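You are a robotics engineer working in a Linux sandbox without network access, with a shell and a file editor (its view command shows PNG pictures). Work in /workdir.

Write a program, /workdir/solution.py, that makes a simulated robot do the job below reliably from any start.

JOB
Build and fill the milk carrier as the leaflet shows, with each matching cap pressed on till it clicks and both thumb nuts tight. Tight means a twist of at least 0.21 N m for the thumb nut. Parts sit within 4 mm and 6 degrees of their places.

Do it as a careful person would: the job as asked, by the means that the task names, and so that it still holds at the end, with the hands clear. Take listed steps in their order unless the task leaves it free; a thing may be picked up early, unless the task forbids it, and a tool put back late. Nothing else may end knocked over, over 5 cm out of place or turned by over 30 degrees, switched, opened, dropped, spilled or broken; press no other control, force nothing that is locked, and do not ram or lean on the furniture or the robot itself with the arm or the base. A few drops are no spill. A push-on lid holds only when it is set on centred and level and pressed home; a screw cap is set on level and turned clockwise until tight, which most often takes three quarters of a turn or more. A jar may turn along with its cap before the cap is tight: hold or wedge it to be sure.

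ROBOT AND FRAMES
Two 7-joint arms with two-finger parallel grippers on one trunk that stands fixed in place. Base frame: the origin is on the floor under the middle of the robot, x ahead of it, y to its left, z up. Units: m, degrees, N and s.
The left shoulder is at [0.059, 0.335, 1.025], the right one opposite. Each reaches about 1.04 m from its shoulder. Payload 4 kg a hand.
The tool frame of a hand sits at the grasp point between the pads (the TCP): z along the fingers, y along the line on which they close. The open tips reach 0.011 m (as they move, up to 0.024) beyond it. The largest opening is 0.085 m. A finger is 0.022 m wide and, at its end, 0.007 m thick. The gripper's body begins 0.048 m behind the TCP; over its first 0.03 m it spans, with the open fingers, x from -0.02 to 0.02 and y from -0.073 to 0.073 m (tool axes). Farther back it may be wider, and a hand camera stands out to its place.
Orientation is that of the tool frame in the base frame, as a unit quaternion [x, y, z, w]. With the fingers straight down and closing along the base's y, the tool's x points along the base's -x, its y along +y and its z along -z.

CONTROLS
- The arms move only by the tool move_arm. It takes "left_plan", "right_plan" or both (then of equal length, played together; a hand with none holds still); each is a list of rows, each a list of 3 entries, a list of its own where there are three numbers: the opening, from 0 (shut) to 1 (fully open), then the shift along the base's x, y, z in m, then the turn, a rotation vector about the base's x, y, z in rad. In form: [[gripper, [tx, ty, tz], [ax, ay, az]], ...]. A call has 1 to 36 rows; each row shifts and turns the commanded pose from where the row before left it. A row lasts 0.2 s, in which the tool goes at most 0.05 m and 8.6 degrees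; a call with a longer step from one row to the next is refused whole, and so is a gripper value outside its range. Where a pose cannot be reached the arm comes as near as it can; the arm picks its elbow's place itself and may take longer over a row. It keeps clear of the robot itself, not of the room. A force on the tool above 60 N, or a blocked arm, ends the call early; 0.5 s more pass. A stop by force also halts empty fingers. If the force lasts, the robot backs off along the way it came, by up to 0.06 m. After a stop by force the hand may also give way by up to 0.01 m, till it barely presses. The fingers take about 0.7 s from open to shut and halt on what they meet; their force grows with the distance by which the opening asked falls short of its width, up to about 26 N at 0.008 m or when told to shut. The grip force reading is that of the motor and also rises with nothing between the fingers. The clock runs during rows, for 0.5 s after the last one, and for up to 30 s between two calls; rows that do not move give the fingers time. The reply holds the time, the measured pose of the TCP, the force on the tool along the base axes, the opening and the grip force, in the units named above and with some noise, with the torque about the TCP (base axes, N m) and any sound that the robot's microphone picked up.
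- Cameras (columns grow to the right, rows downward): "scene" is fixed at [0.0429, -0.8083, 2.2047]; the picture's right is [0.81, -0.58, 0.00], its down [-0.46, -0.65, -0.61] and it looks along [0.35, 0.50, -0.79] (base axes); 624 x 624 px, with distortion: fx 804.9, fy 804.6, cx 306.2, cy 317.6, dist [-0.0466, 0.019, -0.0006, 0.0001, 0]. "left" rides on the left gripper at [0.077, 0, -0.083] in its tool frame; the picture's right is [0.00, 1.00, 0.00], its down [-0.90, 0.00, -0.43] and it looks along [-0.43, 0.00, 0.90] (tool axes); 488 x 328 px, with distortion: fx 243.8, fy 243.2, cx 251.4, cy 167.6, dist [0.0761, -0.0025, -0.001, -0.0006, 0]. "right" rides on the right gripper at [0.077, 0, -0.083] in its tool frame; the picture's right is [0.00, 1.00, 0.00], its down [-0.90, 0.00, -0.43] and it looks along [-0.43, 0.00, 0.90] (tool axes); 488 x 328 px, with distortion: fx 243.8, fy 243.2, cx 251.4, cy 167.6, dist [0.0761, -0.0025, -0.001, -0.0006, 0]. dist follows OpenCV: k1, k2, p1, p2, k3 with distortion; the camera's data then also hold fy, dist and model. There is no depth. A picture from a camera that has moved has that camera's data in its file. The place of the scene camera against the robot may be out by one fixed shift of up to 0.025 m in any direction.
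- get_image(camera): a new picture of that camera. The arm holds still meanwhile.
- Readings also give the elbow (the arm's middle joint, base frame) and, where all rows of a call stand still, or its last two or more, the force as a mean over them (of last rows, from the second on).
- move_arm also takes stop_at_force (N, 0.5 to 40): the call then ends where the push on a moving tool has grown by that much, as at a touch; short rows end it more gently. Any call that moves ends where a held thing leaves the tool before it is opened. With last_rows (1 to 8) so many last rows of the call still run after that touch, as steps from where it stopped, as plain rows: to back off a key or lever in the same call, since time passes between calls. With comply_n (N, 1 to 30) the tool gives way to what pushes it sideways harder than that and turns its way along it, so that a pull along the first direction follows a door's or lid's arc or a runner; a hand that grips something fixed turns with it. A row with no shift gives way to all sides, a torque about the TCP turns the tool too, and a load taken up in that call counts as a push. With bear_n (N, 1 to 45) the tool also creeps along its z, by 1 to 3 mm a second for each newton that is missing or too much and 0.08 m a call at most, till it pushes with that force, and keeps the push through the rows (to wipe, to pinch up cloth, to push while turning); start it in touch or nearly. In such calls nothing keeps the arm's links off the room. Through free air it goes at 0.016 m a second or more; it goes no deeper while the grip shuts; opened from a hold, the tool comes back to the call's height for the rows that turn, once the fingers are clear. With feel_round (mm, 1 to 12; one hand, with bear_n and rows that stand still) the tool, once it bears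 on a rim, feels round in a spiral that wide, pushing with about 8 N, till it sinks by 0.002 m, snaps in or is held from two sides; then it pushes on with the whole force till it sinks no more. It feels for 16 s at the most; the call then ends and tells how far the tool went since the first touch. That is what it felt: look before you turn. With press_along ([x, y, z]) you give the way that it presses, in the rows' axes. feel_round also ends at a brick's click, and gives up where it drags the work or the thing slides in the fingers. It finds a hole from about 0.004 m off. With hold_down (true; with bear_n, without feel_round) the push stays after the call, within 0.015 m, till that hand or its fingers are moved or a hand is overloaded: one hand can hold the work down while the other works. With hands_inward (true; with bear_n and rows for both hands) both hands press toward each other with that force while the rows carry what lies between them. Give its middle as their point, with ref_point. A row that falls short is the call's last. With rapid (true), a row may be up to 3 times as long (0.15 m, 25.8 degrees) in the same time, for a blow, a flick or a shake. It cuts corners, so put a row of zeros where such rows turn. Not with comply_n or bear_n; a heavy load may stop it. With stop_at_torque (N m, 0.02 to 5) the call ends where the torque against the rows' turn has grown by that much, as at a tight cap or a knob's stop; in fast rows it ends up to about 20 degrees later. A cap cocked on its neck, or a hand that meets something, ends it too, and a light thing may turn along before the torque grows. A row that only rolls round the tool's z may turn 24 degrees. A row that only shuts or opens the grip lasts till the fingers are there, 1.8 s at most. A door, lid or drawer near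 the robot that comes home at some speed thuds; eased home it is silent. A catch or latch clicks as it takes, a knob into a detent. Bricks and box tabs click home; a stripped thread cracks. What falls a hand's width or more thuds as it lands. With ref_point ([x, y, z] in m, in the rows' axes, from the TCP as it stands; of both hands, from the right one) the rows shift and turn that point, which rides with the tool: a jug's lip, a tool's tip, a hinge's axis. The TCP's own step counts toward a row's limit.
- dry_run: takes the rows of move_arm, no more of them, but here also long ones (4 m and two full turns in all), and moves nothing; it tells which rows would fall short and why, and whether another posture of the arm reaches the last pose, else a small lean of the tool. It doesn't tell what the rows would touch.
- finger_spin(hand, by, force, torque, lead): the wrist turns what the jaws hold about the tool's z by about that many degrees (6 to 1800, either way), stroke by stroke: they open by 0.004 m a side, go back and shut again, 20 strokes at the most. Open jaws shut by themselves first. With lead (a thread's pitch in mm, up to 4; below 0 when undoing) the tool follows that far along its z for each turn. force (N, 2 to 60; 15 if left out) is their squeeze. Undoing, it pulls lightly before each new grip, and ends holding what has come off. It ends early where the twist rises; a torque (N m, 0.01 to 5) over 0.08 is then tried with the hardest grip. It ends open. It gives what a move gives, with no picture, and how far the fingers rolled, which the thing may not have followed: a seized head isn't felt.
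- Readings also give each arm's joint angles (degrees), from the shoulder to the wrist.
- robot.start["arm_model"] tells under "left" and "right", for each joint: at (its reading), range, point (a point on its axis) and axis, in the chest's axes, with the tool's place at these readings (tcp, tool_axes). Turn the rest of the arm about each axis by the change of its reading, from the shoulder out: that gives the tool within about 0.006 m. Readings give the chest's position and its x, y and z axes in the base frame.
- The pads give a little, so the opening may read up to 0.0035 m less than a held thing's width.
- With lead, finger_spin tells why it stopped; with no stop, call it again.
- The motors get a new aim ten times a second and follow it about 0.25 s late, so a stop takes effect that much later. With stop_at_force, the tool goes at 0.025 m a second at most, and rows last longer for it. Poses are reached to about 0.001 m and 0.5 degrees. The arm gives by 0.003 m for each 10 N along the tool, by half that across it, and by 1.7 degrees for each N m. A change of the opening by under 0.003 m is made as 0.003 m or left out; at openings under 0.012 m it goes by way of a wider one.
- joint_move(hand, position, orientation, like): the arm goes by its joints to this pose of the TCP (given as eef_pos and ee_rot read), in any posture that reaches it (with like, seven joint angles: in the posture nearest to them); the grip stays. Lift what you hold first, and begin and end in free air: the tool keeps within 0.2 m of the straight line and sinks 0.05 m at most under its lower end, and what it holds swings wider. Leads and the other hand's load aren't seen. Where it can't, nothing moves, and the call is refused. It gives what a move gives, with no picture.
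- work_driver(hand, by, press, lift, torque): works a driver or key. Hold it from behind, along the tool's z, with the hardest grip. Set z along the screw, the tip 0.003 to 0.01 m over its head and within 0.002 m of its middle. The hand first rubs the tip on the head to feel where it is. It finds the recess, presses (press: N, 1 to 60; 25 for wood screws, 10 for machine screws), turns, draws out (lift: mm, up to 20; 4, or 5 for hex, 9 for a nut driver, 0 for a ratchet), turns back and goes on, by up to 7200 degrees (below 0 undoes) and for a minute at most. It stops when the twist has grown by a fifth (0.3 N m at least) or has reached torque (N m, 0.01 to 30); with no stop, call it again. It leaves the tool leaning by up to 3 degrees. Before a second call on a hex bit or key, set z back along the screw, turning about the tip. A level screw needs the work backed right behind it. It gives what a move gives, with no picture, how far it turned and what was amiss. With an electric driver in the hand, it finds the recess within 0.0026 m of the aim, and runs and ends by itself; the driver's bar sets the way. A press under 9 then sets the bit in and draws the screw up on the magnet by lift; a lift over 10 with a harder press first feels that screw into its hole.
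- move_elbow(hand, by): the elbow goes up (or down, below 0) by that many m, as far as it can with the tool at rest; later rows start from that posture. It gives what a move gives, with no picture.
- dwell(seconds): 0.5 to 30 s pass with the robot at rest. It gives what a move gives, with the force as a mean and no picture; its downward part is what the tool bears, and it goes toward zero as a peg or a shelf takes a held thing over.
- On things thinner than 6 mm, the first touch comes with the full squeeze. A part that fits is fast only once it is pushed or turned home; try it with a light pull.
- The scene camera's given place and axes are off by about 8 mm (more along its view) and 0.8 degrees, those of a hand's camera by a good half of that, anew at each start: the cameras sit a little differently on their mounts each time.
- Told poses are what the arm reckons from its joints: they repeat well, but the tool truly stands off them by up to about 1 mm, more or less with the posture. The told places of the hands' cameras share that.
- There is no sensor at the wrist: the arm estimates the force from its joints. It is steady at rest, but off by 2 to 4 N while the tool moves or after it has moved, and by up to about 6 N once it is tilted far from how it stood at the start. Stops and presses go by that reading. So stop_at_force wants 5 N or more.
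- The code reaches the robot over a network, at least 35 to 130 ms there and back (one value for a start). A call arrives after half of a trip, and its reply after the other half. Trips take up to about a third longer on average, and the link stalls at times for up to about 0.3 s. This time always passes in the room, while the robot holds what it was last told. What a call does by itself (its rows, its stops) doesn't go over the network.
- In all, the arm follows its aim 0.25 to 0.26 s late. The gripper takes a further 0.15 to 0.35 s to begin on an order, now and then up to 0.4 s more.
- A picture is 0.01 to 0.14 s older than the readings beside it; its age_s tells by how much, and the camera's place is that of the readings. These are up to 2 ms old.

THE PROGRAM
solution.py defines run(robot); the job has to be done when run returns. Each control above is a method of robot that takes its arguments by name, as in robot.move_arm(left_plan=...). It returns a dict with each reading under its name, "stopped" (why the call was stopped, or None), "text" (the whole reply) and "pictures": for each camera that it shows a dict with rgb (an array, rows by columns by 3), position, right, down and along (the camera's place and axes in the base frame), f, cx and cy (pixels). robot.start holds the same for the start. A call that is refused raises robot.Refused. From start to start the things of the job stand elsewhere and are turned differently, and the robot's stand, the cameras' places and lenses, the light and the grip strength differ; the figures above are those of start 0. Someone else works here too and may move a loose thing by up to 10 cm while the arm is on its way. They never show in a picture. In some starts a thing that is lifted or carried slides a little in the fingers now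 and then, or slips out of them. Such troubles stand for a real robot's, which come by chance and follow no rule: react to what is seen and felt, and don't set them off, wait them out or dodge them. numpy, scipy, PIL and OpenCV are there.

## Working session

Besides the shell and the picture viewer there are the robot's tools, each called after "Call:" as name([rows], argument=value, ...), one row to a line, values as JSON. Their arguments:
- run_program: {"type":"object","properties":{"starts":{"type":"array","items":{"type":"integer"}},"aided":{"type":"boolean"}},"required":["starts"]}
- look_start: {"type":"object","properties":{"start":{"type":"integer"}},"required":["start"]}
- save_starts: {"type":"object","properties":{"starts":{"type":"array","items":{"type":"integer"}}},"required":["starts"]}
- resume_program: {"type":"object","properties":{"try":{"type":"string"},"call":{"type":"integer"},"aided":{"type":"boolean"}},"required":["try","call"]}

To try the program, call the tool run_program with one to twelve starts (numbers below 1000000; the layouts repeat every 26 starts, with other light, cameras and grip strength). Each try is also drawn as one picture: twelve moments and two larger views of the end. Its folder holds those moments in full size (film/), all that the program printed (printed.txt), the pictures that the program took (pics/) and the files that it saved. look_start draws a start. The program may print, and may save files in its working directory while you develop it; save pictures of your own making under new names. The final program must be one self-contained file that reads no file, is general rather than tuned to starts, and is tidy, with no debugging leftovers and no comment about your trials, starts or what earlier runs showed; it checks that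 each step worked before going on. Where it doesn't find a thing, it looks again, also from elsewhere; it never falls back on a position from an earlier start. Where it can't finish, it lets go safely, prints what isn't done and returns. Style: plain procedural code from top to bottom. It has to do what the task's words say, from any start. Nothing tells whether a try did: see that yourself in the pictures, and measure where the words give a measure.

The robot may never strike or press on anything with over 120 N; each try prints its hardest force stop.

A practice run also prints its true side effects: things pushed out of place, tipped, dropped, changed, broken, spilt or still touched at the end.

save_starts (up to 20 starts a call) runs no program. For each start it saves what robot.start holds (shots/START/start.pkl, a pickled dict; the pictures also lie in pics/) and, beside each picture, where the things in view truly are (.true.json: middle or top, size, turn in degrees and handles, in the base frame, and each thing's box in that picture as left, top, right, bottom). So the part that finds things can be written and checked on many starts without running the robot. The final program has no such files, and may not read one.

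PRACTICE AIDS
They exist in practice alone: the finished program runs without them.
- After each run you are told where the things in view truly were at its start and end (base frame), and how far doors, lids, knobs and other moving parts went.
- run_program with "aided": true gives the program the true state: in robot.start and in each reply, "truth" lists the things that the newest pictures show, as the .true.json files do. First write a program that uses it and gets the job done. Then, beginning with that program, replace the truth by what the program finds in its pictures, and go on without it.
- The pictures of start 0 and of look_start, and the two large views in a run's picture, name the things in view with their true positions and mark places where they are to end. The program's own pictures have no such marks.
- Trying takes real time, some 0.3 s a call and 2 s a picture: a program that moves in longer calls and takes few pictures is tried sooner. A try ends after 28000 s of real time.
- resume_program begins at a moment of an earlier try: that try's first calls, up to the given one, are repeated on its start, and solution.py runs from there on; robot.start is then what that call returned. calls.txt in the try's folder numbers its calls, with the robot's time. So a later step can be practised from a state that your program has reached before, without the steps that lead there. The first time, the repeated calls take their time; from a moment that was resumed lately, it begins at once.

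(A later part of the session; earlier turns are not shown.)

```bash
cd /workdir; cat src/d_plan.py
```

```text
# ---------------------------------------------------------------- planning

# A way to hold a thing: its width between the pads, the room left on each side of it, the height of the finger tips on it,
# the places along it, the hand's leans and its turns against the thing, and how far it is lifted straight up.
Hold = namedtuple("Hold", "width spare height places leans turns lift", defaults=((0,), range(-40, 46, 5), (0,), 0.012))
HOLDS = {"end board": [Hold(0.01, 0.005, 0.133, (-0.034, -0.029, 0.029, 0.034), range(-30, 31, 3), (0, 180), 0.024)],
         "long divider": [Hold(0.012, 0.004, 0.037, (-0.045, -0.012, -0.006, 0, 0.006, 0.012, 0.045), range(-30, 31, 3), lift=0.022)],
         "side board": [Hold(0.008, 0.004, 0.04, np.arange(-0.04, 0.041, 0.01), lift=0.022)],
         "short divider": [Hold(0.006, 0.003, 0.03, (-0.03, -0.024, 0.024, 0.03), lift=0.022)],
         "block": [Hold(0.026, 0.006, 0.074), Hold(0.053, 0.005, 0.078, turns=(90,))],
         "bottle": [Hold(0.033, 0.007, 0.121)],
         "cap": [Hold(0.04, 0.007, 0.002)],
         "nut": [Hold(0.028, 0.007, 0.002)],
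         "bar": [Hold(0.017, 0.004, 0.002, np.arange(-0.06, 0.061, 0.02))],
         "floor": [Hold(0.006, 0.01, ROD_TOP - 0.022, turns=(0, 30, -30))]}
CRUISE, HOVER, RAKE, MARGIN = TABLE + 0.16, 0.04, 0.07, 0.024


def obstacles(side):
    """The boxes of the things that a hand doesn't hold, and of the other hand."""
    idle = HANDS[other(side)]
    return np.concatenate([boxes_but(HANDS[side]["holds"]), frame_of(idle["aim"]) @ hand_boxes(idle["opening"])])


def outline_of(side):
    """The boxes of a hand and of what it holds, in its tool frame."""
    hand = HANDS[side]
    if not hand["holds"]:
        return hand_boxes(hand["opening"])
    return np.concatenate([hand_boxes(hand["hold"].width), hand["grip"] @ model_of(hand["holds"])["boxes"]])


def room(poses, outline, fixed, far=0.03):
    poses = np.atleast_2d(poses)
    return np.concatenate([[]] + [gaps(frames_of(poses[first:first + 200])[:, None] @ outline, fixed, far) for first in range(0, len(poses), 200)])


def lowest(poses, outline):
    return lowest_of(frames_of(poses)[:, None] @ outline)


def within_reach(side, pose, margin=0.012):
    """The pose, leaned and shifted sideways as little as it takes to bring it well within reach."""
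    steps = np.diag([0.01, 0.01, 0, 0, 2 * DEG, 2 * DEG])
    for _ in range(60):
        trials = pose + np.vstack([np.zeros(6), steps, -steps])
        best = np.argmax(np.minimum(limits(side, trials) - margin, 0).sum(0))
        if best == 0:
            break
        pose = trials[best]
    return pose


def strain(side, path, outline, fixed):
    """By how much a path leaves the arm's reach or comes nearer to things than its ends make it."""
    poses = np.vstack([path[0], between(path, 0.012, 4 * DEG)])
    free, inside = room(poses, outline, fixed, 0.02), reach(side, poses)
    way = gone(poses * [1, 1, 1, 0.3, 0.3, 0.3])
    needed = np.minimum(np.minimum(free[0] + 0.04 * way, free[-1] + 0.04 * (way[-1] - way)), 0.02) - 0.002
    return np.maximum(needed - free, 0) + np.maximum(min(inside[0], inside[-1], 0) - 0.001 - inside, 0)


def route(side, goal):
    """The corners of a way to the goal: up above the loose things, across and down again."""
    start, outline, fixed = HANDS[side]["aim"], outline_of(side), obstacles(side)
    corners = np.array([start, (start + goal) / 2, goal])
    if np.linalg.norm((goal - start)[:2]) < 0.04 or lowest(corners, outline).min() > CRUISE:
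        if not strain(side, [start, goal], outline, fixed).any():
            return [goal]
    best, least = None, np.inf
    for height in CRUISE + np.array([0, 0.045, 0.075, 0.11, 0.15]):
        via = corners
        for _ in range(2):
            via = np.array([within_reach(side, pose + UP * max(0, height - low)) for pose, low in zip(via, lowest(via, outline))])
        cost = strain(side, [start, *via, goal], outline, fixed).sum()
        if cost < least:
            best, least = via, cost
        if cost == 0:
            break
    for _ in range(400):
        if least == 0:
            break
        via = best + DICE.normal(size=(3, 6)) * [0.02, 0.02, 0.02, 0.15, 0.06, 0.06] * DICE.choice([0, 0, 0.3, 1, 2.5], (3, 1))
        cost = strain(side, [start, *via, goal], outline, fixed).sum() + np.maximum(CRUISE - 0.005 - lowest(via[1], outline)[0], 0)
        if cost < least:
            best, least = via, cost
    if strain(side, [start, *best, goal], outline, fixed).max() > 0.004:
        raise Blocked("no clear way for the " + side + " hand")
    return [*best, goal]


def lowered(poses, outline, fixed, needed):
    """The poses at the least heights at which they have the room needed, and how far that is above their heights over the bare table."""
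    poses = poses + UP * (TABLE + needed - lowest(poses, outline))[:, None]
    blocked, rise = np.flatnonzero(room(poses, outline, fixed) < needed), np.zeros(len(poses))
    rise[blocked] = 0.32
    for step in 0.32 / 2 ** np.arange(1, 7):
        rise[blocked] -= step * (room(poses[blocked] + UP * (rise[blocked, None] - step), outline, fixed) >= needed[blocked])
    return poses + UP * rise[:, None], rise


def hazard(places, rise):
    """How badly a thing would fare if it slipped there: worse from high up, worse on top of others, worst near the table's edge."""
    inside = placed(np.linalg.inv(THINGS["table"]["at"]), places)[:, 0]
    return 1 + 4 * (rise > 0) + rise / 0.04 + (np.maximum(0.11 - inside, 0) / 0.022) ** 2


def cheapest(places, costs, first, last):
    """The numbers of the nodes on the cheapest way through a grid with these places and costs per length; None if there is none."""
    number = np.arange(costs.size).reshape(costs.shape)
    pairs = [(number[1:], number[:-1]), (number[:, 1:], number[:, :-1]), (number[1:, 1:], number[:-1, :-1]), (number[1:, :-1], number[:-1, 1:])]
    a, b = (np.concatenate([pair[k].ravel() for pair in pairs]) for k in (0, 1))
    weights = np.linalg.norm(places[a] - places[b], axis=1) * (costs.flat[a] + costs.flat[b])
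    before = dijkstra(csr_matrix((weights + 1e-9, (a, b)), (costs.size,) * 2), False, last, True)[1]
    nodes = [first]
    while nodes[-1] not in (last, -9999):
        nodes.append(before[nodes[-1]])
    return nodes if nodes[-1] == last else None


def low_route(side, goal):
    """Poses that lead a loaded hand to the goal as low as is clear, and where it can over the open table; None if there are none."""
    start, outline, fixed = HANDS[side]["aim"], outline_of(side), obstacles(side)
    across = np.array([*unit(np.cross(UP[:3], (goal - start)[:3])), 0, 0, 0])
    grid = np.vstack([start, between([start, goal], 0.02, 6 * DEG)])[:, None] + np.arange(-12, 13)[:, None] * 0.02 * across
    poses, ends = grid.reshape(-1, 6), np.array([start, goal])
    away = np.linalg.norm((poses[:, None] - ends) * [1, 1, 0, 0.1, 0.1, 0.1], axis=2)
    poses, rise = lowered(poses, outline, fixed, np.minimum((room(ends, outline, fixed) - 0.001 + 0.3 * away).min(1), MARGIN))
    costs = hazard((frames_of(poses) @ HANDS[side]["grip"])[:, :3, 3], rise) + np.maximum(0.01 - reach(side, poses), 0) * 1000
    nodes = cheapest(poses[:, :3], np.where(rise < 0.32, costs, np.inf).reshape(grid.shape[:2]), 12, len(poses) - 13)
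    if nodes is None:
        return None
    path = np.vstack([start, poses[nodes], goal])
    path[2:-2, :2] = (path[1:-3, :2] + 2 * path[2:-2, :2] + path[3:-1, :2]) / 4
    way = gone(path * [1, 1, 0, 1, 1, 1])
    path[1:-1, 2] = (path[:, 2] - 5 * np.maximum(np.abs(way[1:-1, None] - way) - 0.015, 0)).max(1)
    path[2:-2] = [pose if reach(side, pose)[0] > 0.002 else within_reach(side, pose, 0.003) for pose in path[2:-2]]
    return path if strain(side, path, outline, fixed).max() < 0.006 else None


def tips_at(where, lean, opening):
    """The tool frame with the finger tips at this frame's origin, pointing down and leaning toward its x."""
    return where @ frame(tilt=(0, -lean)) @ np.diag([1.0, -1, -1, 1]) @ frame(z=-tip_of(opening))


def grips_of(hold, leans=None):
    """Tool frames in the thing's own frame, and how awkward each is."""
    frames, costs = [], []
    for turn, place, lean in itertools.product(hold.turns, hold.places, np.array(hold.leans if leans is None else leans) * DEG):
        tips = hold.height + (0.011 if hold.height < 0.01 else 0.004) * abs(np.sin(lean))
        frames.append(tips_at(frame(place, 0, tips, turn * DEG), lean, hold.width))
        costs.append(0.006 * abs(lean - 5 * DEG) + 0.04 * abs(place) + 0.003 * (turn == 90))
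    return np.array(frames), np.array(costs)


def turns_of(of_kind):
    """The turns about the upright after which a thing looks the same."""
    step = KINDS[of_kind]["symmetry"] or 15 * DEG
    return np.array([frame(yaw=yaw) for yaw in np.arange(0, 2 * np.pi - 0.01, step)])


def backed(where, distance):
    """Tool frames drawn back along their fingers."""
    return where @ frame(z=-distance)


def rate(side, hold, paths, release, fixed):
    """How well a hand can follow each path of tool frames with the thing, and open and draw back at its frame number `release`."""
    width, spare = hold[:2]
    shape = paths.shape[:-3]
    paths = paths.reshape(-1, *paths.shape[-3:])
    frames = np.concatenate([paths, paths[:, [release]], backed(paths[:, [release]], 0.02), backed(paths[:, [release]], HOVER)], 1)
    poses = poses_of(side, frames).reshape(len(paths), -1, 6)
    inside = reach(side, poses.reshape(-1, 6)).reshape(len(paths), -1).min(1) - (np.ptp(poses[..., 3], axis=1) > np.pi)
    merit, good = np.full(len(paths), -np.inf), np.flatnonzero(inside > 0)
    if len(good):
        free = np.minimum(room(poses[good, :-3].reshape(-1, 6), hand_boxes(width), fixed, 0.01).reshape(len(good), -1).min(1),
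                          room(poses[good, -3:].reshape(-1, 6), hand_boxes(width + 2 * spare), fixed, 0.01).reshape(len(good), -1).min(1))
        roll = np.abs(poses[good, 0, 3] - azimuth(side, poses[good, 0]))
        merit[good] = np.where(free > 0.0015, np.minimum(free, 0.007) + 0.25 * np.minimum(inside[good], 0.02) - 0.0006 * roll, -np.inf)
    return merit.reshape(shape)


def plan(of_kind, where, ways, fixed, leans=None):
    """The best hand and grip to take a thing and lead it along one of the ways (lists of its frames); None if there is none."""
    same, best = turns_of(of_kind), None
    ways = np.concatenate([np.array(way) @ same[:, None] for way in ways])
    for side, hold in itertools.product(STATE["sides"], HOLDS[of_kind]):
        grips, costs = grips_of(hold, leans)
        starts = np.array([where, frame(z=hold.lift) @ where]) @ same[:, None]
        taking = rate(side, hold, starts @ grips[:, None, None], 0, fixed)
        useful = np.flatnonzero(np.isfinite(taking.max(1)))
        if len(useful):
            giving = rate(side, hold, ways @ grips[useful, None, None], -1, fixed)
            merit = taking[useful].max(1) + giving.max(1) - costs[useful]
            i = np.argmax(merit)
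            if merit[i] > (best["merit"] if best else -np.inf):
                turn = same[np.argmax(taking[useful[i]])]
                best = {"merit": merit[i], "side": side, "hold": hold, "grip": turn @ grips[useful[i]],
                        "way": ways[np.argmax(giving[i])] @ np.linalg.inv(turn)}
    return best


def plan_seating(of_kind, where, seats, floor, fixed):
    """A plan that brings a part to one of the seats. A nut needs an upright hand, to be turned."""
    ways = [floor @ np.array(way) for seat in seats for way in ways_to(of_kind, seat)]
    return plan(of_kind, where, ways, fixed, (0,) if of_kind == "nut" else None)


def ways_to(of_kind, seat):
    """The ways by which a part goes to its seat, as frames on the carrier's floor."""
    if of_kind == "end board":
        return [[seat @ frame(0, 0.02, 0.055), seat @ frame(z=0.028), seat]]
    if of_kind in ("long divider", "side board"):
        inward = frame(-0.45 * seat[0, 3], 0, 0.1)
        return [[inward @ seat @ frame(yaw=yaw), seat @ frame(z=0.094), seat] for yaw in (-28 * DEG, 28 * DEG)]
    return [[seat @ frame(z={"cap": 0.055, "bar": 0.05, "nut": 0.028}.get(of_kind, 0.094)), seat]]


BOTTLE_SEATS = [(x, y, "red" if x * y > 0 else "green") for x in (-0.0355, 0.0355) for y in (0.0505, -0.0505)]
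SEATS = {"end board": [frame(0, -0.091), frame(0, 0.091, yaw=np.pi)],
         "long divider": [frame(yaw=90 * DEG)],
         "side board": [frame(x, yaw=90 * DEG) for x in (0.069, -0.069)],
         "short divider": [frame(0, y) for y in (-0.018, 0.018)],
         "block": [frame(x) for x in (0.0355, -0.0355)],
         "bottle": [frame(x, y) for x, y, _ in BOTTLE_SEATS],
         "cap": [frame(x, y, 0.128) for x, y, _ in BOTTLE_SEATS],
         "bar": [frame(z=0.16, yaw=90 * DEG)],
         "nut": [frame(0, y, 0.1815) for y in (-ROD, ROD)]}
```

```bash
cd /workdir; cat src/e_look.py
```

```text
# ---------------------------------------------------------------- going places and looking

def is_held(side):
    return -0.005 < reading(side, "opening") - HANDS[side]["hold"].width < 0.008 and reading(side, "opening") > 0.002


def check_held(side):
    name = HANDS[side]["holds"]
    if name and not is_held(side):
        HANDS[side]["holds"] = None
        raise Dropped(name, side)


def elbow_room(side):
    return -placed(np.linalg.inv(STATE["wall"]), reading(side, "elbow"))[1]


def mind_elbow(side):
    """Raise an elbow that has swung out toward the wall."""
    shoulder = HANDS[side]["shoulder"]
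    sideways = unit(np.cross([0, 0, 1], backed(tool(side), WRIST)[:3, 3] - shoulder))
    if elbow_room(side) < 0.12 and (reading(side, "elbow") - shoulder) @ sideways * (sideways @ STATE["wall"][:3, 1]) > 0.02:
        take_reply(STATE["robot"].move_elbow(hand=side, by=0.1))


def follow(side, path):
    """Go along the path, in shorter stretches the nearer the elbow is to the wall. Returns why the arm was stopped, or None."""
    hand, stopped = HANDS[side], None
    while len(path) and not stopped:
        count = int(np.clip((elbow_room(side) - 0.07) / (0.012 if hand["holds"] else 0.025), 2, 36))
        stopped, path = play({side: np.vstack([hand["aim"], path[:count]])}), path[count:]
        check_held(side)
        mind_elbow(side)
    return stopped


def path_to(side, goal):
    """The steps to a pose: brisk ones for an empty hand, short ones for a loaded hand, so that a thing that slips isn't flung."""
    hand = HANDS[side]
    if not hand["holds"]:
        return between([hand["aim"], *np.repeat(route(side, goal), 2, axis=0)])
    corners = low_route(side, goal) if gone([hand["aim"], goal] * (1 - UP))[-1] > 0.04 else None
    return evenly(np.array([hand["aim"], *route(side, goal)]) if corners is None else corners, 0.016)


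def go(side, goal, opening=None):
    """Travel to a pose through free air."""
    if opening is not None:
        HANDS[side]["opening"] = opening
    for _ in range(3):
        stopped = follow(side, path_to(side, goal))
        if not stopped:
            if not HANDS[side]["holds"]:
                HANDS[side]["aim"] = goal + 0.3 * (pose_of(side, tool(side), goal[3]) - goal)
            return
        move(side, within_reach(side, HANDS[side]["aim"] + 0.02 * UP), step=0.01)
    raise Trouble(f"the {side} arm was held up: {stopped}")


def choose_parking(table):
    """Let the arms wait well apart, the left one as near the wall as is safe."""
    spare = -placed(np.linalg.inv(table), HANDS["left"]["shoulder"])[1] - 0.21
    HANDS["left"]["heading"] = yaw_of(table) + np.clip(spare / 0.41, -12 * DEG, 20 * DEG)
    HANDS["right"]["heading"] = yaw_of(table) - 20 * DEG


def park(side):
    if np.abs(HANDS[side]["aim"] - parking(side)).max() > 0.02:
        go(side, parking(side))


def travel(side, goal, opening=None):
    park(other(side))
    go(side, goal, opening)


def viewpoint(side, target, distance, heading, roll, lean, above):
    """The pose nearest to the wanted one from which a hand's camera has the target so far above its middle, and how far off it is."""
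    options = np.array(list(itertools.product(np.arange(0, 0.2, 0.025), np.array([0, -30, 30, -60, 60]) * DEG,
                                              np.array([0, -45, 45, -90, 90]) * DEG, np.arange(-30, 41, 5) * DEG)))
    frames = np.tile(np.eye(4), (len(options), 1, 1))
    frames[:, :3, :3] = Rotation.from_euler("ZYZ", [heading, -lean, roll] + options[:, [1, 3, 2]] * [1, -1, 1]).as_matrix() @ DOWN
    eyes = target - (distance + options[:, :1]) * (frames[:, :3, :3] @ CAMERA_AXES @ [0, -np.sin(above), np.cos(above)])
    frames[:, :3, 3] = eyes - frames[:, :3, :3] @ CAMERA_AT
    poses, costs = poses_of(side, frames), np.abs(options) @ [6, 1, 1, 1.5]
    outline, fixed = outline_of(side), boxes_but(HANDS[side]["holds"])
    good = (reach(side, poses) > 0.004) & (lowest(poses, outline) > STATE["ceiling"])
    for i in sorted(np.flatnonzero(good), key=costs.__getitem__)[:300]:
        if room(poses[i], outline, fixed)[0] > 0.025:
            return poses[i], costs[i]
    return None, np.inf


def watch(target, distance, heading=None, roll=0.0, lean=26 * DEG, sides=None, above=0.0):
    """A list with a view of the target from the hand that does it best; empty if none can."""
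    options = []
    for side in sides or STATE["sides"]:
        pose, cost = viewpoint(side, target, distance, azimuth(side, target) if heading is None else heading, roll, lean, above)
        options.append((cost + np.linalg.norm(target - HANDS[side]["shoulder"]), side, pose))
    _, side, pose = min(options, key=lambda option: option[0])
    if pose is None:
        return []
    try:
        travel(side, pose, None if HANDS[side]["holds"] else 0.0)
    except Blocked:
        return []
    return [snap(side)]


def look_around(target, distance, angles):
    """Views of the target, clear of the fingers, with the hand at these headings from the way to it and at these leans."""
    side = by_distance(target, STATE["sides"])[0]
    return [view for heading, lean in np.array(angles) * DEG
            for view in watch(target, distance, azimuth(side, target) + heading, lean=lean, above=12 * DEG)]


def by_distance(point, sides=SIDES):
    return sorted(sides, key=lambda side: np.linalg.norm(point[:3] - HANDS[side]["shoulder"]))


def learn_grey(views):
    for side in {view["camera"] for view in views}:
        STATE[side + " grey"] = table_grey([view for view in views if view["camera"] == side])
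    for view in views:
        view.pop("colours", None)


def scene_middle():
    """The frame on the table at which the scene camera is aimed, with x away from the robot."""
    scene = STATE["robot"].start["pictures"]["scene"]
    position, along = np.array(scene["position"]), np.array(scene["along"])
    middle = position + along * (TABLE - position[2]) / along[2]
    return frame(*middle, np.arctan2(middle[1], middle[0]))


def find_floor():
    """Look where the scene camera is aimed, and then around there, for the carrier's floor."""
    ahead, views = scene_middle(), []
    for offset in ((0, 0), (-0.05, -0.15), (-0.05, 0.15), (0.1, 0), (0, -0.3)):
        target = placed(ahead, [*offset, 0])
        views += watch(target, 0.45, sides=by_distance(target)[:1])
        found = search("floor", 1, views[-2:], target, 0.4, span=0.012, least=1.2, step=0.01)
        if found:
            flip = abs(wrapped(yaw_of(found[0]) - yaw_of(ahead))) > np.pi / 2
            add_thing("floor", "floor", found[0] @ frame(yaw=np.pi * flip))
            return views
    raise Trouble("the carrier's floor was not found")


def find_fixed(of_kind, views, middle, radius, **options):
    """Find a large thing, with more views of where it should be if these don't show it."""
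    for distance, roll in ((0.45, 0), (0.5, 40 * DEG), (0.5, -40 * DEG), (None, None)):
        found = search(of_kind, 1, views, middle, radius, span=0.012, least=0.85, **options)
        if found:
            return add_thing(of_kind, of_kind, found[0])
        views += watch(middle, distance, roll=roll) if distance else []
    raise Trouble(f"the {of_kind} was not found")


def find_loose(views):
    """Add the loose things that are still missing and that the views show. Returns whether all are known."""
    middle = placed(THINGS["table"]["at"], [0.25, -0.55, 0])
    for of_kind, count in LOOSE.items():
        missing = [name for name in (f"{of_kind} {k + 1}" for k in range(count)) if name not in THINGS]
        for name, where in zip(missing, search(of_kind, len(missing), views, middle, 0.62, least=1.35) if missing else []):
            add_thing(name, of_kind, where)
            if of_kind in ("bottle", "cap"):
                paint = THINGS[name]["paint"] = paint_of(name, views)
                if not paint or sum(THINGS[each]["paint"] == paint for each in named(of_kind)) > 2:
                    del THINGS[name]
    return sum(thing["kind"] in LOOSE for thing in THINGS.values()) == sum(LOOSE.values())


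def complete(views):
    """Look over the table from more sides until all the loose things are known."""
    for roll in (50 * DEG, -50 * DEG, None):
        if find_loose(views):
            return
        for x, y in itertools.product((0.12, 0.35), (-0.12, -0.4, -0.7, -0.95)) if roll else ():
            views += watch(placed(THINGS["table"]["at"], [x, y, 0]), 0.4, roll=roll)
    raise Trouble("some of the parts were not found")


def survey():
    """Find the floor, the rack and the furniture, and learn how the hands' cameras sit. Until it is seen, the wall is taken to be near."""
    THINGS.clear()
    STATE.update(ceiling=TABLE + 0.25, sides=SIDES, wall=frame(*HANDS["left"]["shoulder"], yaw_of(scene_middle())) @ frame(y=0.15))
    for side in SIDES:
        move(side, np.array([*HANDS[side]["aim"][:2], 1.04, *HANDS[side]["aim"][3:]]), parking(side), opening=0.0)
    views = find_floor()
    middle = THINGS["floor"]["at"][:3, 3]
    add_thing("table", "table", frame(*middle[:2], TABLE, yaw_of(STATE["wall"])) @ frame(-0.2, 0.5))
    STATE["sides"] = [side for side in SIDES if np.linalg.norm(middle - HANDS[side]["shoulder"]) < 0.92] or by_distance(middle)[:1]
    for side, (roll, lean) in itertools.product(STATE["sides"], ((-80, 15), (0, 26), (80, 15))):
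        views += watch(middle, 0.36, roll=roll * DEG, lean=lean * DEG, sides=[side])
    views = [view for view in views if view["camera"] in STATE["sides"]]
    learn_grey(views)
    calibrate(views)
    find_fixed("rack", views, middle, 0.45, step=0.008)
    for name, of_kind, y, z in RACK:
        add_thing(name, of_kind, THINGS["rack"]["at"] @ frame(0, y, z), "rack")
    away = THINGS["rack"]["at"][:3, 3] - middle
    ahead = frame(*middle[:2], TABLE, np.arctan2(-away[0], away[1]))
    for y in (0.12, 0.36):
        views += watch(placed(ahead, [-0.1, y, 0]), 0.45, yaw_of(ahead))
    find_fixed("table", views, placed(ahead, [-0.22, 0.58, 0]), 0.25, step=0.012, yaws=yaw_of(ahead) + np.arange(-24, 25, 1.5) * DEG)
    table = STATE["wall"] = THINGS["table"]["at"]
    choose_parking(table)
    for x, y, lean in ((0.14, -0.12, 26), (0.3, -0.15, 35), (0.3, -0.5, 35), (0.1, -0.6, 26), (0.3, -0.85, 35), (0.1, -0.9, 26)):
        views += watch(placed(table, [x, y, 0]), 0.45, yaw_of(table), lean=lean * DEG)
    learn_grey(views)
    find_fixed("leaflet", views, placed(ahead, [0.22, 0, 0]), 0.25, step=0.008, yaws=yaw_of(table) + np.arange(-30, 31, 2) * DEG)
    align("rack", views, 0.003)
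    STATE.update(ceiling=CRUISE, survey=views)
    complete(views)


def has_left(name, views):
    """Whether the views show neither a loose thing's colour nor its edges at its place."""
    model, where = model_of(name), THINGS[name]["at"]
    hits, shown = probe(views, [cover_map(view, movables([name])) for view in views], model["probes"][model["probes"][:, 3] == model["probes"][0, 3]],
                        np.array([[*where[:3, 3], yaw_of(where)]]), not model["symmetry"])
    return np.mean(shown > 0) > 0.75 and hits.sum() < 0.3 * shown.sum() and not locate(name, views, (0.004,))


def search_colours(name, views, radius):
    """Look for a loose thing on the table around its last place. Returns whether it was found."""
    thing = THINGS.pop(name)
    for where in search(thing["kind"], 2, views, thing["at"][:3, 3], radius, least=1.35):
        THINGS[name] = dict(thing, at=where)
        if "paint" not in thing or paint_of(name, views) == thing["paint"]:
            return True
    THINGS[name] = thing
    return False


def find_again(name):
    """Look for a thing that isn't where it was: near there first, then farther off."""
    middle, views = np.array([*THINGS[name]["at"][:2, 3], TABLE]), []
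    if THINGS[name]["kind"] in LOOSE:
        for roll, radius in ((0, 0.15), (60, 0.15), (-60, 0.3), (0, 0.6)):
            views += watch(middle, 0.25 + 0.4 * radius, roll=roll * DEG)
            if search_colours(name, views, radius):
                return
    else:
        for rolls, radius, turn in (((0,), 0.03, 15), ((60, -60), 0.12, 35)):
            views = [view for roll in rolls for view in watch(middle, 0.42, roll=roll * DEG)]
            if search_edges(name, views, radius, turn * DEG, [model_of(name)["height"]]):
                return
    raise Trouble(f"the {THINGS[name]['kind']} was not found again")


def find_settled(name, views):
    """Find where a thing has come to rest: on whatever lay below it, or else on the table nearby."""
    where, lowest_height = THINGS[name]["at"], model_of(name)["height"]
    THINGS[name]["on"] = None
    middle = np.array([*where[:2, 3], (where[2, 3] + TABLE) / 2 + np.ptp(model_of(name)["edges"][:, 2]) / 2])
    views = views + [view for roll in (55, -55) for view in watch(middle, 0.28, roll=roll * DEG)]
    found = search_edges(name, views, 0.02, 12 * DEG, np.arange(lowest_height, where[2, 3] + 0.01, 0.002))
    if not found or THINGS[name]["at"][2, 3] < lowest_height + 0.003:
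        THINGS[name]["at"] = frame(*THINGS[name]["at"][:2, 3], lowest_height, yaw_of(THINGS[name]["at"]))
    if not found:
        find_again(name)


def loose_things():
    held = [hand["holds"] for hand in HANDS.values()]
    return [name for name, thing in THINGS.items() if thing["kind"] in LOOSE and not thing["on"] and name not in held]


def refresh(views):
    """Find the loose things again that the views show to have left their places. Returns whether there were any."""
    before = {name: THINGS[name]["at"] for name in loose_things()}
    gone = [name for name in before if has_left(name, views)]
    for name in gone:
        find_again(name)
    return any(np.linalg.norm((THINGS[name]["at"] - before[name])[:3, 3]) > 0.005 for name in gone)


def locate(name, views, spans=(0.003, 0.012)):
    """Take a thing's exact place from the views. Returns whether they show it there."""
    before = THINGS[name]["at"]
    for span in spans:
        if align(name, views, span)[0] > 0.5:
            return True
        set_frame(name, before)
    return False
```

```bash
cd /workdir; cat src/f_handle.py
```

```text
# ---------------------------------------------------------------- taking and putting down

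def apart(first, second):
    """The distance and the angle between two frames."""
    step = np.linalg.inv(first) @ second
    return np.linalg.norm(step[:3, 3]), np.linalg.norm(cv2.Rodrigues(step[:3, :3])[0])


def aim_at(side, where):
    """The pose for a tool frame near the hand's present one."""
    return pose_of(side, where, HANDS[side]["aim"][3])


def close_in(name, side, grip):
    """Bring the open hand over the thing, looking on the way. Returns whether the thing is still where it was."""
    width, spare = HANDS[side]["hold"][:2]
    before = THINGS[name]["at"]
    hover = pose_of(side, backed(before @ grip, HOVER))
    rise = CRUISE + 0.01 - lowest(hover, hand_boxes(width))[0]
    if rise > 0.02:
        travel(side, within_reach(side, hover + rise * UP), width + 2 * spare)
        if refresh([snap(side)]):
            return False
    travel(side, hover, width + 2 * spare)
    views = [snap(side)]
    if not locate(THINGS[name]["on"] or name, views):
        find_again(THINGS[name]["on"] or name)
        return False
    shift, turn = apart(before, THINGS[name]["at"])
    return shift < 0.006 and turn < 6 * DEG and not refresh(views)


def between_pads(side, name, planned):
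    """A thing's frame in the tool frame, once the pads have centred and squared it."""
    grip = np.linalg.inv(tool(side)) @ THINGS[name]["at"]
    square = np.eye(4)
    square[:3, :3] = cv2.Rodrigues(np.cross(grip[:3, :3] @ planned[:3, 1], [0, 1, 0]))[0]
    grip = square @ grip
    return frame(y=-placed(grip, planned[:3, 3])[1]) @ grip


def let_go(side):
    """Open the fingers a little and draw the hand back along them."""
    width, spare = HANDS[side]["hold"][:2]
    HANDS[side]["holds"] = None
    move(side, opening=max(width + 2 * spare, 0.0125), rest=2)
    move(side, aim_at(side, backed(frame_of(HANDS[side]["aim"]), HOVER)), step=0.01, rest=1)


def take(name, chosen):
    """Pick a thing up as planned. Returns whether it is in the hand."""
    side, grip = chosen["side"], chosen["grip"]
    HANDS[side]["hold"] = chosen["hold"]
    if not close_in(name, side, grip):
        return False
    at = THINGS[name]["at"] @ grip
    stopped = move(side, aim_at(side, backed(at, 0.8 * HOVER)), aim_at(side, at), step=0.005, rest=1, stop_at_force=8)
    if not stopped:
        move(side, opening=0.0, rest=2)
    if stopped or not is_held(side):
        let_go(side)
        return False
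    HANDS[side].update(holds=name, grip=between_pads(side, name, grip), source=THINGS[name]["at"])
    THINGS[name]["on"] = None
    move(side, HANDS[side]["aim"] + chosen["hold"].lift * UP, step=0.005, stop_at_force=20)
    check_held(side)
    return True


def holding_at(side, where):
    """The pose that brings the held thing to this frame."""
    return pose_of(side, where @ np.linalg.inv(HANDS[side]["grip"]))


def look_at_load(side, view):
    """Take from the view whether the held thing has slid along the fingers or turned between the pads.

    Of the flat boards and the bar the camera sees only the top, which doesn't tell; they right themselves as they go in.
    """
    name, hand = HANDS[side]["holds"], HANDS[side]
    seen = None if THINGS[name]["kind"] in PLAIN else trace(dict(view, rim=-30), name, 0.001)
    if not seen:
        return
    lever = max(0.03, 0.6 * np.linalg.norm(hand["grip"][:3, 3]))
    slips = np.array(list(itertools.product(np.arange(-20, 35) * 0.0005, np.arange(-0.25, 0.25, 0.0005 / lever), np.arange(-2, 3) * 0.0005)))
    steps = np.tile(np.eye(4), (len(slips), 1, 1))
    steps[:, :3, :3] = Rotation.from_rotvec(slips[:, 1:2] * [0, 1, 0]).as_matrix()
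    steps[:, :3, 3] = slips[:, [2, 1, 0]] * [1, 0, 1] + [0, 0, 0.012] - 0.012 * steps[:, :3, 2]
    points = placed(hand["grip"], seen["points"])
    moves = np.array([shifts(seen, view["tool"] @ step @ hand["grip"]) for step in (frame(z=0.002), frame(tilt=(0, 0.002 / lever)))])
    weights = np.minimum(np.abs(moves).max(0) / 2, 1) ** 2
    if THINGS[name]["kind"] == "end board":
        weights *= np.abs(seen["normal"][:, 1]) > 0.7
    use = weights > 0.1
    merit = np.concatenate([edge_match(view, view["tool"] @ some, points[use], seen["normal"][use], weights[use]) for some in np.array_split(steps, 20)])
    sizes = np.abs(slips * [1, lever, 1])
    best = np.argmax(merit - np.minimum(sizes[:, :2], 0.003).sum(1) * 30 - sizes @ [3, 3, 30])
    if sizes[best, :2].max() > 0.0017 and merit[best] > merit[sizes[:, :2].max(1) < 0.0006].max() + 0.16:
        hand["grip"] = steps[best] @ hand["grip"]
        THINGS[name]["at"] = view["tool"] @ hand["grip"]


def put_down(side, spot):
    name = HANDS[side]["holds"]
    travel(side, holding_at(side, frame(z=0.035) @ spot))
    look_at_load(side, snap(side))
    move(side, holding_at(side, frame(z=0.008) @ spot), step=0.004, stop_at_force=8)
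    move(side, holding_at(side, frame(z=-0.0015) @ spot), step=0.002, stop_at_force=8)
    let_go(side)
    THINGS[name]["at"] = spot
    views = [snap(side)]
    if not locate(name, views):
        find_settled(name, views)


def recover(name, side):
    """Find a thing again that has left the fingers."""
    let_go(side)
    find_settled(name, [snap(side)])


def finished(floor):
    """The boxes of the carrier with all its boards, standing there."""
    boards = [seat @ KINDS[of_kind]["boxes"] for of_kind, seats in SEATS.items() if of_kind not in LOOSE for seat in seats]
    return floor @ np.concatenate([KINDS["floor"]["boxes"], *boards])


def surroundings(floor):
    """The boxes of the fixed things and of the carrier, once it is built there."""
    return np.concatenate([boxes_of(["table", "leaflet", "rack"]), finished(floor)])


def free_spots(name, keep_clear):
    """Places on the open table for a loose thing, those with room around them and near the arms first."""
    model, table, views = model_of(name), THINGS["table"]["at"], STATE["survey"]
    yaws = np.arange(0, min(model["symmetry"], np.pi) or 0.1, 30 * DEG)
    spots = np.array([table @ frame(x, -y, model["height"] - TABLE, yaw) for x in np.arange(0.04, 0.4, 0.02) for y in np.arange(0.08, 1.1, 0.02) for yaw in yaws])
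    distance = np.min([np.linalg.norm(spots[:, :2, 3] - HANDS[side]["shoulder"][:2], axis=1) for side in STATE["sides"]], axis=0)
    spots, distance = spots[distance < 0.82], distance[distance < 0.82]
    around = np.abs(model["boxes"][0, [0, 1], [0, 1]]).max() if not model["symmetry"] else model["boxes"][0, [0, 1], [0, 1]]
    hits, shown = probe(views, [cover_map(view, []) for view in views], probes((GREY, oblong(*(around + np.full(2, 0.02))), 0)),
                        np.column_stack([spots[:, :2, 3], np.full(len(spots), TABLE), np.arctan2(spots[:, 1, 0], spots[:, 0, 0])]), False)
    inside = np.linalg.inv(table) @ spots @ model["boxes"][0]
    on_table = ((hits > 0.3 * shown).all(1) | (inside[:, 1, 3] > -0.7)) & (inside[:, 0, 3] - np.abs(inside[:, 0, :3]).sum(1) > 0.015)
    spots, distance = spots[on_table], distance[on_table]
    fixed = np.concatenate([boxes_but(name, "table"), boxes_of(["table"])[:1], keep_clear])
    free = np.concatenate([gaps(spots[first:first + 300, None] @ model["boxes"][:4], fixed, 0.07) for first in range(0, len(spots), 300)])
    merit = free - 0.25 * np.maximum(np.abs(distance - 0.56) - 0.1, 0) - 0.02 * np.linalg.norm(spots[:, :2, 3] - THINGS[name]["at"][:2, 3], axis=1)
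    return [spots[i] for i in np.argsort(-merit) if free[i] > 0.015]


def plan_aside(name, floor, keep_clear, seats):
    """A plan that moves a loose thing to a spot from which it can go to one of the seats, once the carrier stands at `floor`."""
    of_kind, where, others = THINGS[name]["kind"], THINGS[name]["at"], boxes_but(name, "floor")
    later = np.concatenate([surroundings(floor), others[gaps(others[:, None], keep_clear) > 0.012]])
    if plan(of_kind, where, [[where]], boxes_but(name)):
        for spot in free_spots(name, np.concatenate([finished(floor), keep_clear]))[:240:2]:
            chosen = plan(of_kind, where, [[frame(z=0.035) @ spot, spot]], boxes_but(name))
            onward = chosen and plan_seating(of_kind, spot, seats or SEATS[of_kind], floor, later)
            if onward and onward["merit"] > 0.01:
                return chosen
    return None


def set_aside(name, floor, keep_clear=NOTHING, seats=None, depth=0):
    """Move a loose thing to a better spot. If its neighbours are in the hand's way, they are moved first."""
    of_kind = THINGS[name]["kind"]
    for _ in range(5):
        where, chosen = THINGS[name]["at"], plan_aside(name, floor, keep_clear, seats)
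        try:
            if chosen and take(name, chosen):
                return put_down(chosen["side"], chosen["way"][-1])
        except Dropped as dropped:
            recover(*dropped.args)
        if not chosen:
            near = [each for each in loose_things() if each != name and gaps(boxes_of([name])[None], boxes_of([each]), 0.08)[0] < 0.08]
            if not near or depth > 1:
                break
            tallest = max(near, key=lambda each: np.ptp(model_of(each)["edges"][:, 2]) - apart(where, THINGS[each]["at"])[0])
            set_aside(tallest, floor, keep_clear, depth=depth + 1)
    raise Trouble(f"the {of_kind} could not be moved to a better place")


# ---------------------------------------------------------------- making room to work

def ease_of_bar(where, later):
    """How well the bar can be taken from there."""
    chosen = plan_seating("bar", where, SEATS["bar"], THINGS["floor"]["at"], later) or plan("bar", where, [[where]], later)
    return chosen["merit"] if chosen else -1.0


def drawings(where, later):
    """Ways to draw the bar along its y, about pivots on its axis: how well it can be taken after each, and its frames."""
    for pivot in (10, 0.25, -0.25, 0.12, -0.12):
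        for distance in np.arange(0.01, min(0.2, 0.6 * abs(pivot)), 0.01):
            frames = np.array([where @ frame(pivot, yaw=-part / pivot) @ frame(-pivot) for part in np.linspace(0, distance, 6)])
            if gaps(frames[None, -1:] @ KINDS["bar"]["boxes"], later[later[:, 2, 3] > TABLE])[0] < 0.004:
                break
            ease = ease_of_bar(frames[-1], later)
            yield ease - 0.02 * distance, frames, RAKE
            if ease > 0.015:
                break


def pushings(where, later):
    """The same for ways to push it along its length, to where it can then be drawn."""
    for distance in (-0.15, -0.1, -0.05, 0.05, 0.1, 0.15):
        frames = np.array([where @ frame(part) for part in np.linspace(0, distance, 6)])
        if gaps(frames[None, 1:] @ KINDS["bar"]["boxes"], later[later[:, 2, 3] > TABLE])[0] > -0.004:
            yield max([-1.0] + [way[0] for way in drawings(frames[-1], later)]) - 0.003 - 0.02 * abs(distance), frames, 0.0


def sliding_path(side, frames, opening, fixed):
    """Poses that lead the bar through the frames, with open fingers behind it or shut ones at its end; None if there is no room."""
    best, most = None, 0.0015
    way = np.array([0, 1] if opening else [np.sign((np.linalg.inv(frames[0]) @ frames[-1])[0, 3]), 0])
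    frames = [frames[0] @ frame(*-0.006 * way), *frames, frames[-1] @ frame(*-0.004 * way)]
    for place, first, last in itertools.product((0, -0.02, 0.02) if opening else (-0.133 * way[0],), range(10, 46, 5), range(0, 41, 10)):
        stops = []
        for where, lean in zip(frames, np.array([first, *np.linspace(first, last, len(frames) - 2), last]) * DEG):
            behind = way[1] * (0.0085 + 0.011 * np.tan(lean) + 0.011 * np.cos(lean))
            stops.append(tips_at(where @ frame(place, -behind, 0.003 + 0.011 * np.sin(lean), -90 * DEG), lean, opening))
        path = poses_of(side, np.array([backed(stops[0], HOVER), *stops, backed(stops[-1], HOVER)]))
        inside = reach(side, path).min()
        if inside > 0.002:
            merit = min(room(path, hand_boxes(opening), fixed, 0.004).min(), inside) - 0.001 * first * DEG - 0.002 * abs(place)
            if merit > most:
                best, most = path, merit
    return best


def choose_slide(name, ways, least):
    """The best of the ways that a hand can follow: the loose things in its way, the bar's frames, the hand, its path and its opening."""
    options = []
    for merit, frames, opening in ways:
        in_way = [each for each in loose_things() if each != name and gaps(boxes_of([each])[None], frames @ KINDS["bar"]["boxes"][0])[0] < 0.012]
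        if merit > least:
            options.append((merit - 0.003 * len(in_way), in_way, frames, opening))
    for _, in_way, frames, opening in sorted(options, key=lambda option: -option[0])[:15]:
        for side in by_distance(frames[-1, :3, 3], STATE["sides"]):
            path = sliding_path(side, frames, opening, boxes_but(name, *in_way))
            if path is not None:
                return in_way, frames, side, path, opening
    return None


def draw_in(name, later):
    """Where the bar lies too far off to be taken, slide it nearer with the finger tips."""
    for _ in range(8):
        if THINGS[name]["at"][:2, 1] @ THINGS[name]["at"][:2, 3] > 0:
            THINGS[name]["at"] = THINGS[name]["at"] @ frame(yaw=np.pi)
        where = THINGS[name]["at"]
        ease = ease_of_bar(where, later)
        slide = ease < 0.01 and (choose_slide(name, drawings(where, later), max(ease, 0) + 0.003)
                                 or ease < 0.004 and choose_slide(name, pushings(where, later), max(ease, -0.003)))
        if not slide:
            return
        in_way, frames, side, path, opening = slide
        if in_way:
            set_aside(in_way[0], THINGS["floor"]["at"], frames @ KINDS["bar"]["boxes"][0])
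            continue
        travel(side, path[0], opening)
        views = [snap(side)]
        if locate(name, views) and apart(where, THINGS[name]["at"])[0] < 0.004:
            move(side, *path[1:-1], step=0.005, turn=3 * DEG, stop_at_force=10)
            move(side, aim_at(side, backed(frame_of(HANDS[side]["aim"]), HOVER)), step=0.01, rest=1)
            THINGS[name]["at"], views = frames[-1], [snap(side)]
        if not locate(name, views):
            find_again(name)


def is_workable(floor):
    """Whether the arms reach every seat of the boards and nuts with the floor standing there."""
    for of_kind in ("end board", "side board", "nut"):
        for seat in SEATS[of_kind]:
            sources = [floor @ seat] if of_kind == "nut" else [THINGS["rack"]["at"] @ frame(0, y, z) for _, k, y, z in RACK if k == of_kind]
            chosen = plan_seating(of_kind, sources[0], [seat], floor, NOTHING)
            if not chosen or chosen["merit"] < 0.014:
                return False
    return True


def working_place():
    """Where the floor is to stand: where it is, or else near the table's front edge, beside the rack."""
    floor, table = THINGS["floor"]["at"], THINGS["table"]["at"]
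    if is_workable(floor):
        return floor
    beside = (np.linalg.inv(table) @ THINGS["rack"]["at"])[1, 3] - 0.2
    places = [table @ frame(0.12, beside - shift, 0.016, 4 * DEG) for shift in np.arange(0, 0.12, 0.005)]
    return next(place for place in places if gaps((place @ KINDS["floor"]["boxes"])[None], boxes_of(["rack"]))[0] > 0.02)


def floor_path(goal, count):
    start = THINGS["floor"]["at"]
    turn = wrapped(yaw_of(goal) - yaw_of(start))
    return np.array([frame(*(start[:3, 3] + t * (goal - start)[:3, 3]), yaw_of(start) + t * turn) for t in np.linspace(0, 1, count)])


def shift_floor(goal):
    """Take the floor by its two rods and carry it to the goal, just above the table."""
    views = watch(THINGS["floor"]["at"][:3, 3], 0.33)
    if not locate("floor", views):
        return find_again("floor")
    if refresh(views):
        return
    grips, costs = grips_of(HOLDS["floor"][0])
    path, holds = floor_path(goal, 28), {}
    for side, y in zip(SIDES, (ROD, -ROD)):
        options, HANDS[side]["hold"] = frame(0, y) @ grips, HOLDS["floor"][0]
        merit = rate(side, HOLDS["floor"][0], path[[0, -1]] @ options[:, None], 0, boxes_but(*members("floor"))) - costs
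        if not np.isfinite(merit.max()):
            raise Trouble("the rods of the floor are out of reach")
        holds[side] = options[np.argmax(merit)]
    for side in by_distance(HANDS["left"]["aim"]):
        go(side, pose_of(side, backed(path[0] @ holds[side], HOVER)), 0.026)
    if locate("floor", [snap(side) for side in SIDES]) and apart(path[0], THINGS["floor"]["at"])[0] < 0.006:
        path = floor_path(goal, 28)
        stopped = [move(side, aim_at(side, path[0] @ holds[side]), step=0.005, stop_at_force=8) for side in SIDES]
        if not any(stopped):
            for side in SIDES:
                HANDS[side]["opening"] = 0.0
            play({side: np.tile(HANDS[side]["aim"], (6, 1)) for side in SIDES})
            if all(is_held(side) for side in SIDES):
                lifted = np.array([frame(z=0.003) @ path[0], *(frame(z=0.006) @ path), frame(z=0.003) @ path[-1], path[-1], path[-1]])
                play({side: np.vstack([HANDS[side]["aim"], poses_of(side, lifted @ holds[side])]) for side in SIDES}, stop_at_force=25)
                left, right = (placed(tool(side) @ np.linalg.inv(holds[side]), [0, y, 0]) for side, y in zip(SIDES, (ROD, -ROD)))
                set_frame("floor", frame(*(left + right)[:2] / 2, TABLE + 0.016, np.arctan2((right - left)[0], (left - right)[1])))
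        for side in SIDES:
            let_go(side)
        locate("floor", [snap(side) for side in SIDES])


def make_room():
    """Move the floor to where the arms can work on it, and move the loose things that would be out of their reach."""
    goal = working_place()
    for _ in range(4):
        if apart(goal, THINGS["floor"]["at"])[0] < 0.008:
            break
        swept = floor_path(goal, 6) @ KINDS["floor"]["boxes"][0]
        for name in loose_things():
            if gaps(boxes_of([name])[None], swept)[0] < 0.012:
                set_aside(name, goal, swept)
        shift_floor(goal)
    floor = THINGS["floor"]["at"]
    later = np.concatenate([surroundings(floor), [floor @ box(-0.055, 0.055, -0.07, 0.07, 0, 0.145)]])
    for name in loose_things():
        of_kind, where = THINGS[name]["kind"], THINGS[name]["at"]
        if of_kind == "bar":
            draw_in(name, later)
        elif not plan(of_kind, where, [[where]], later, np.arange(-30, 31, 5)):
            set_aside(name, floor)
```

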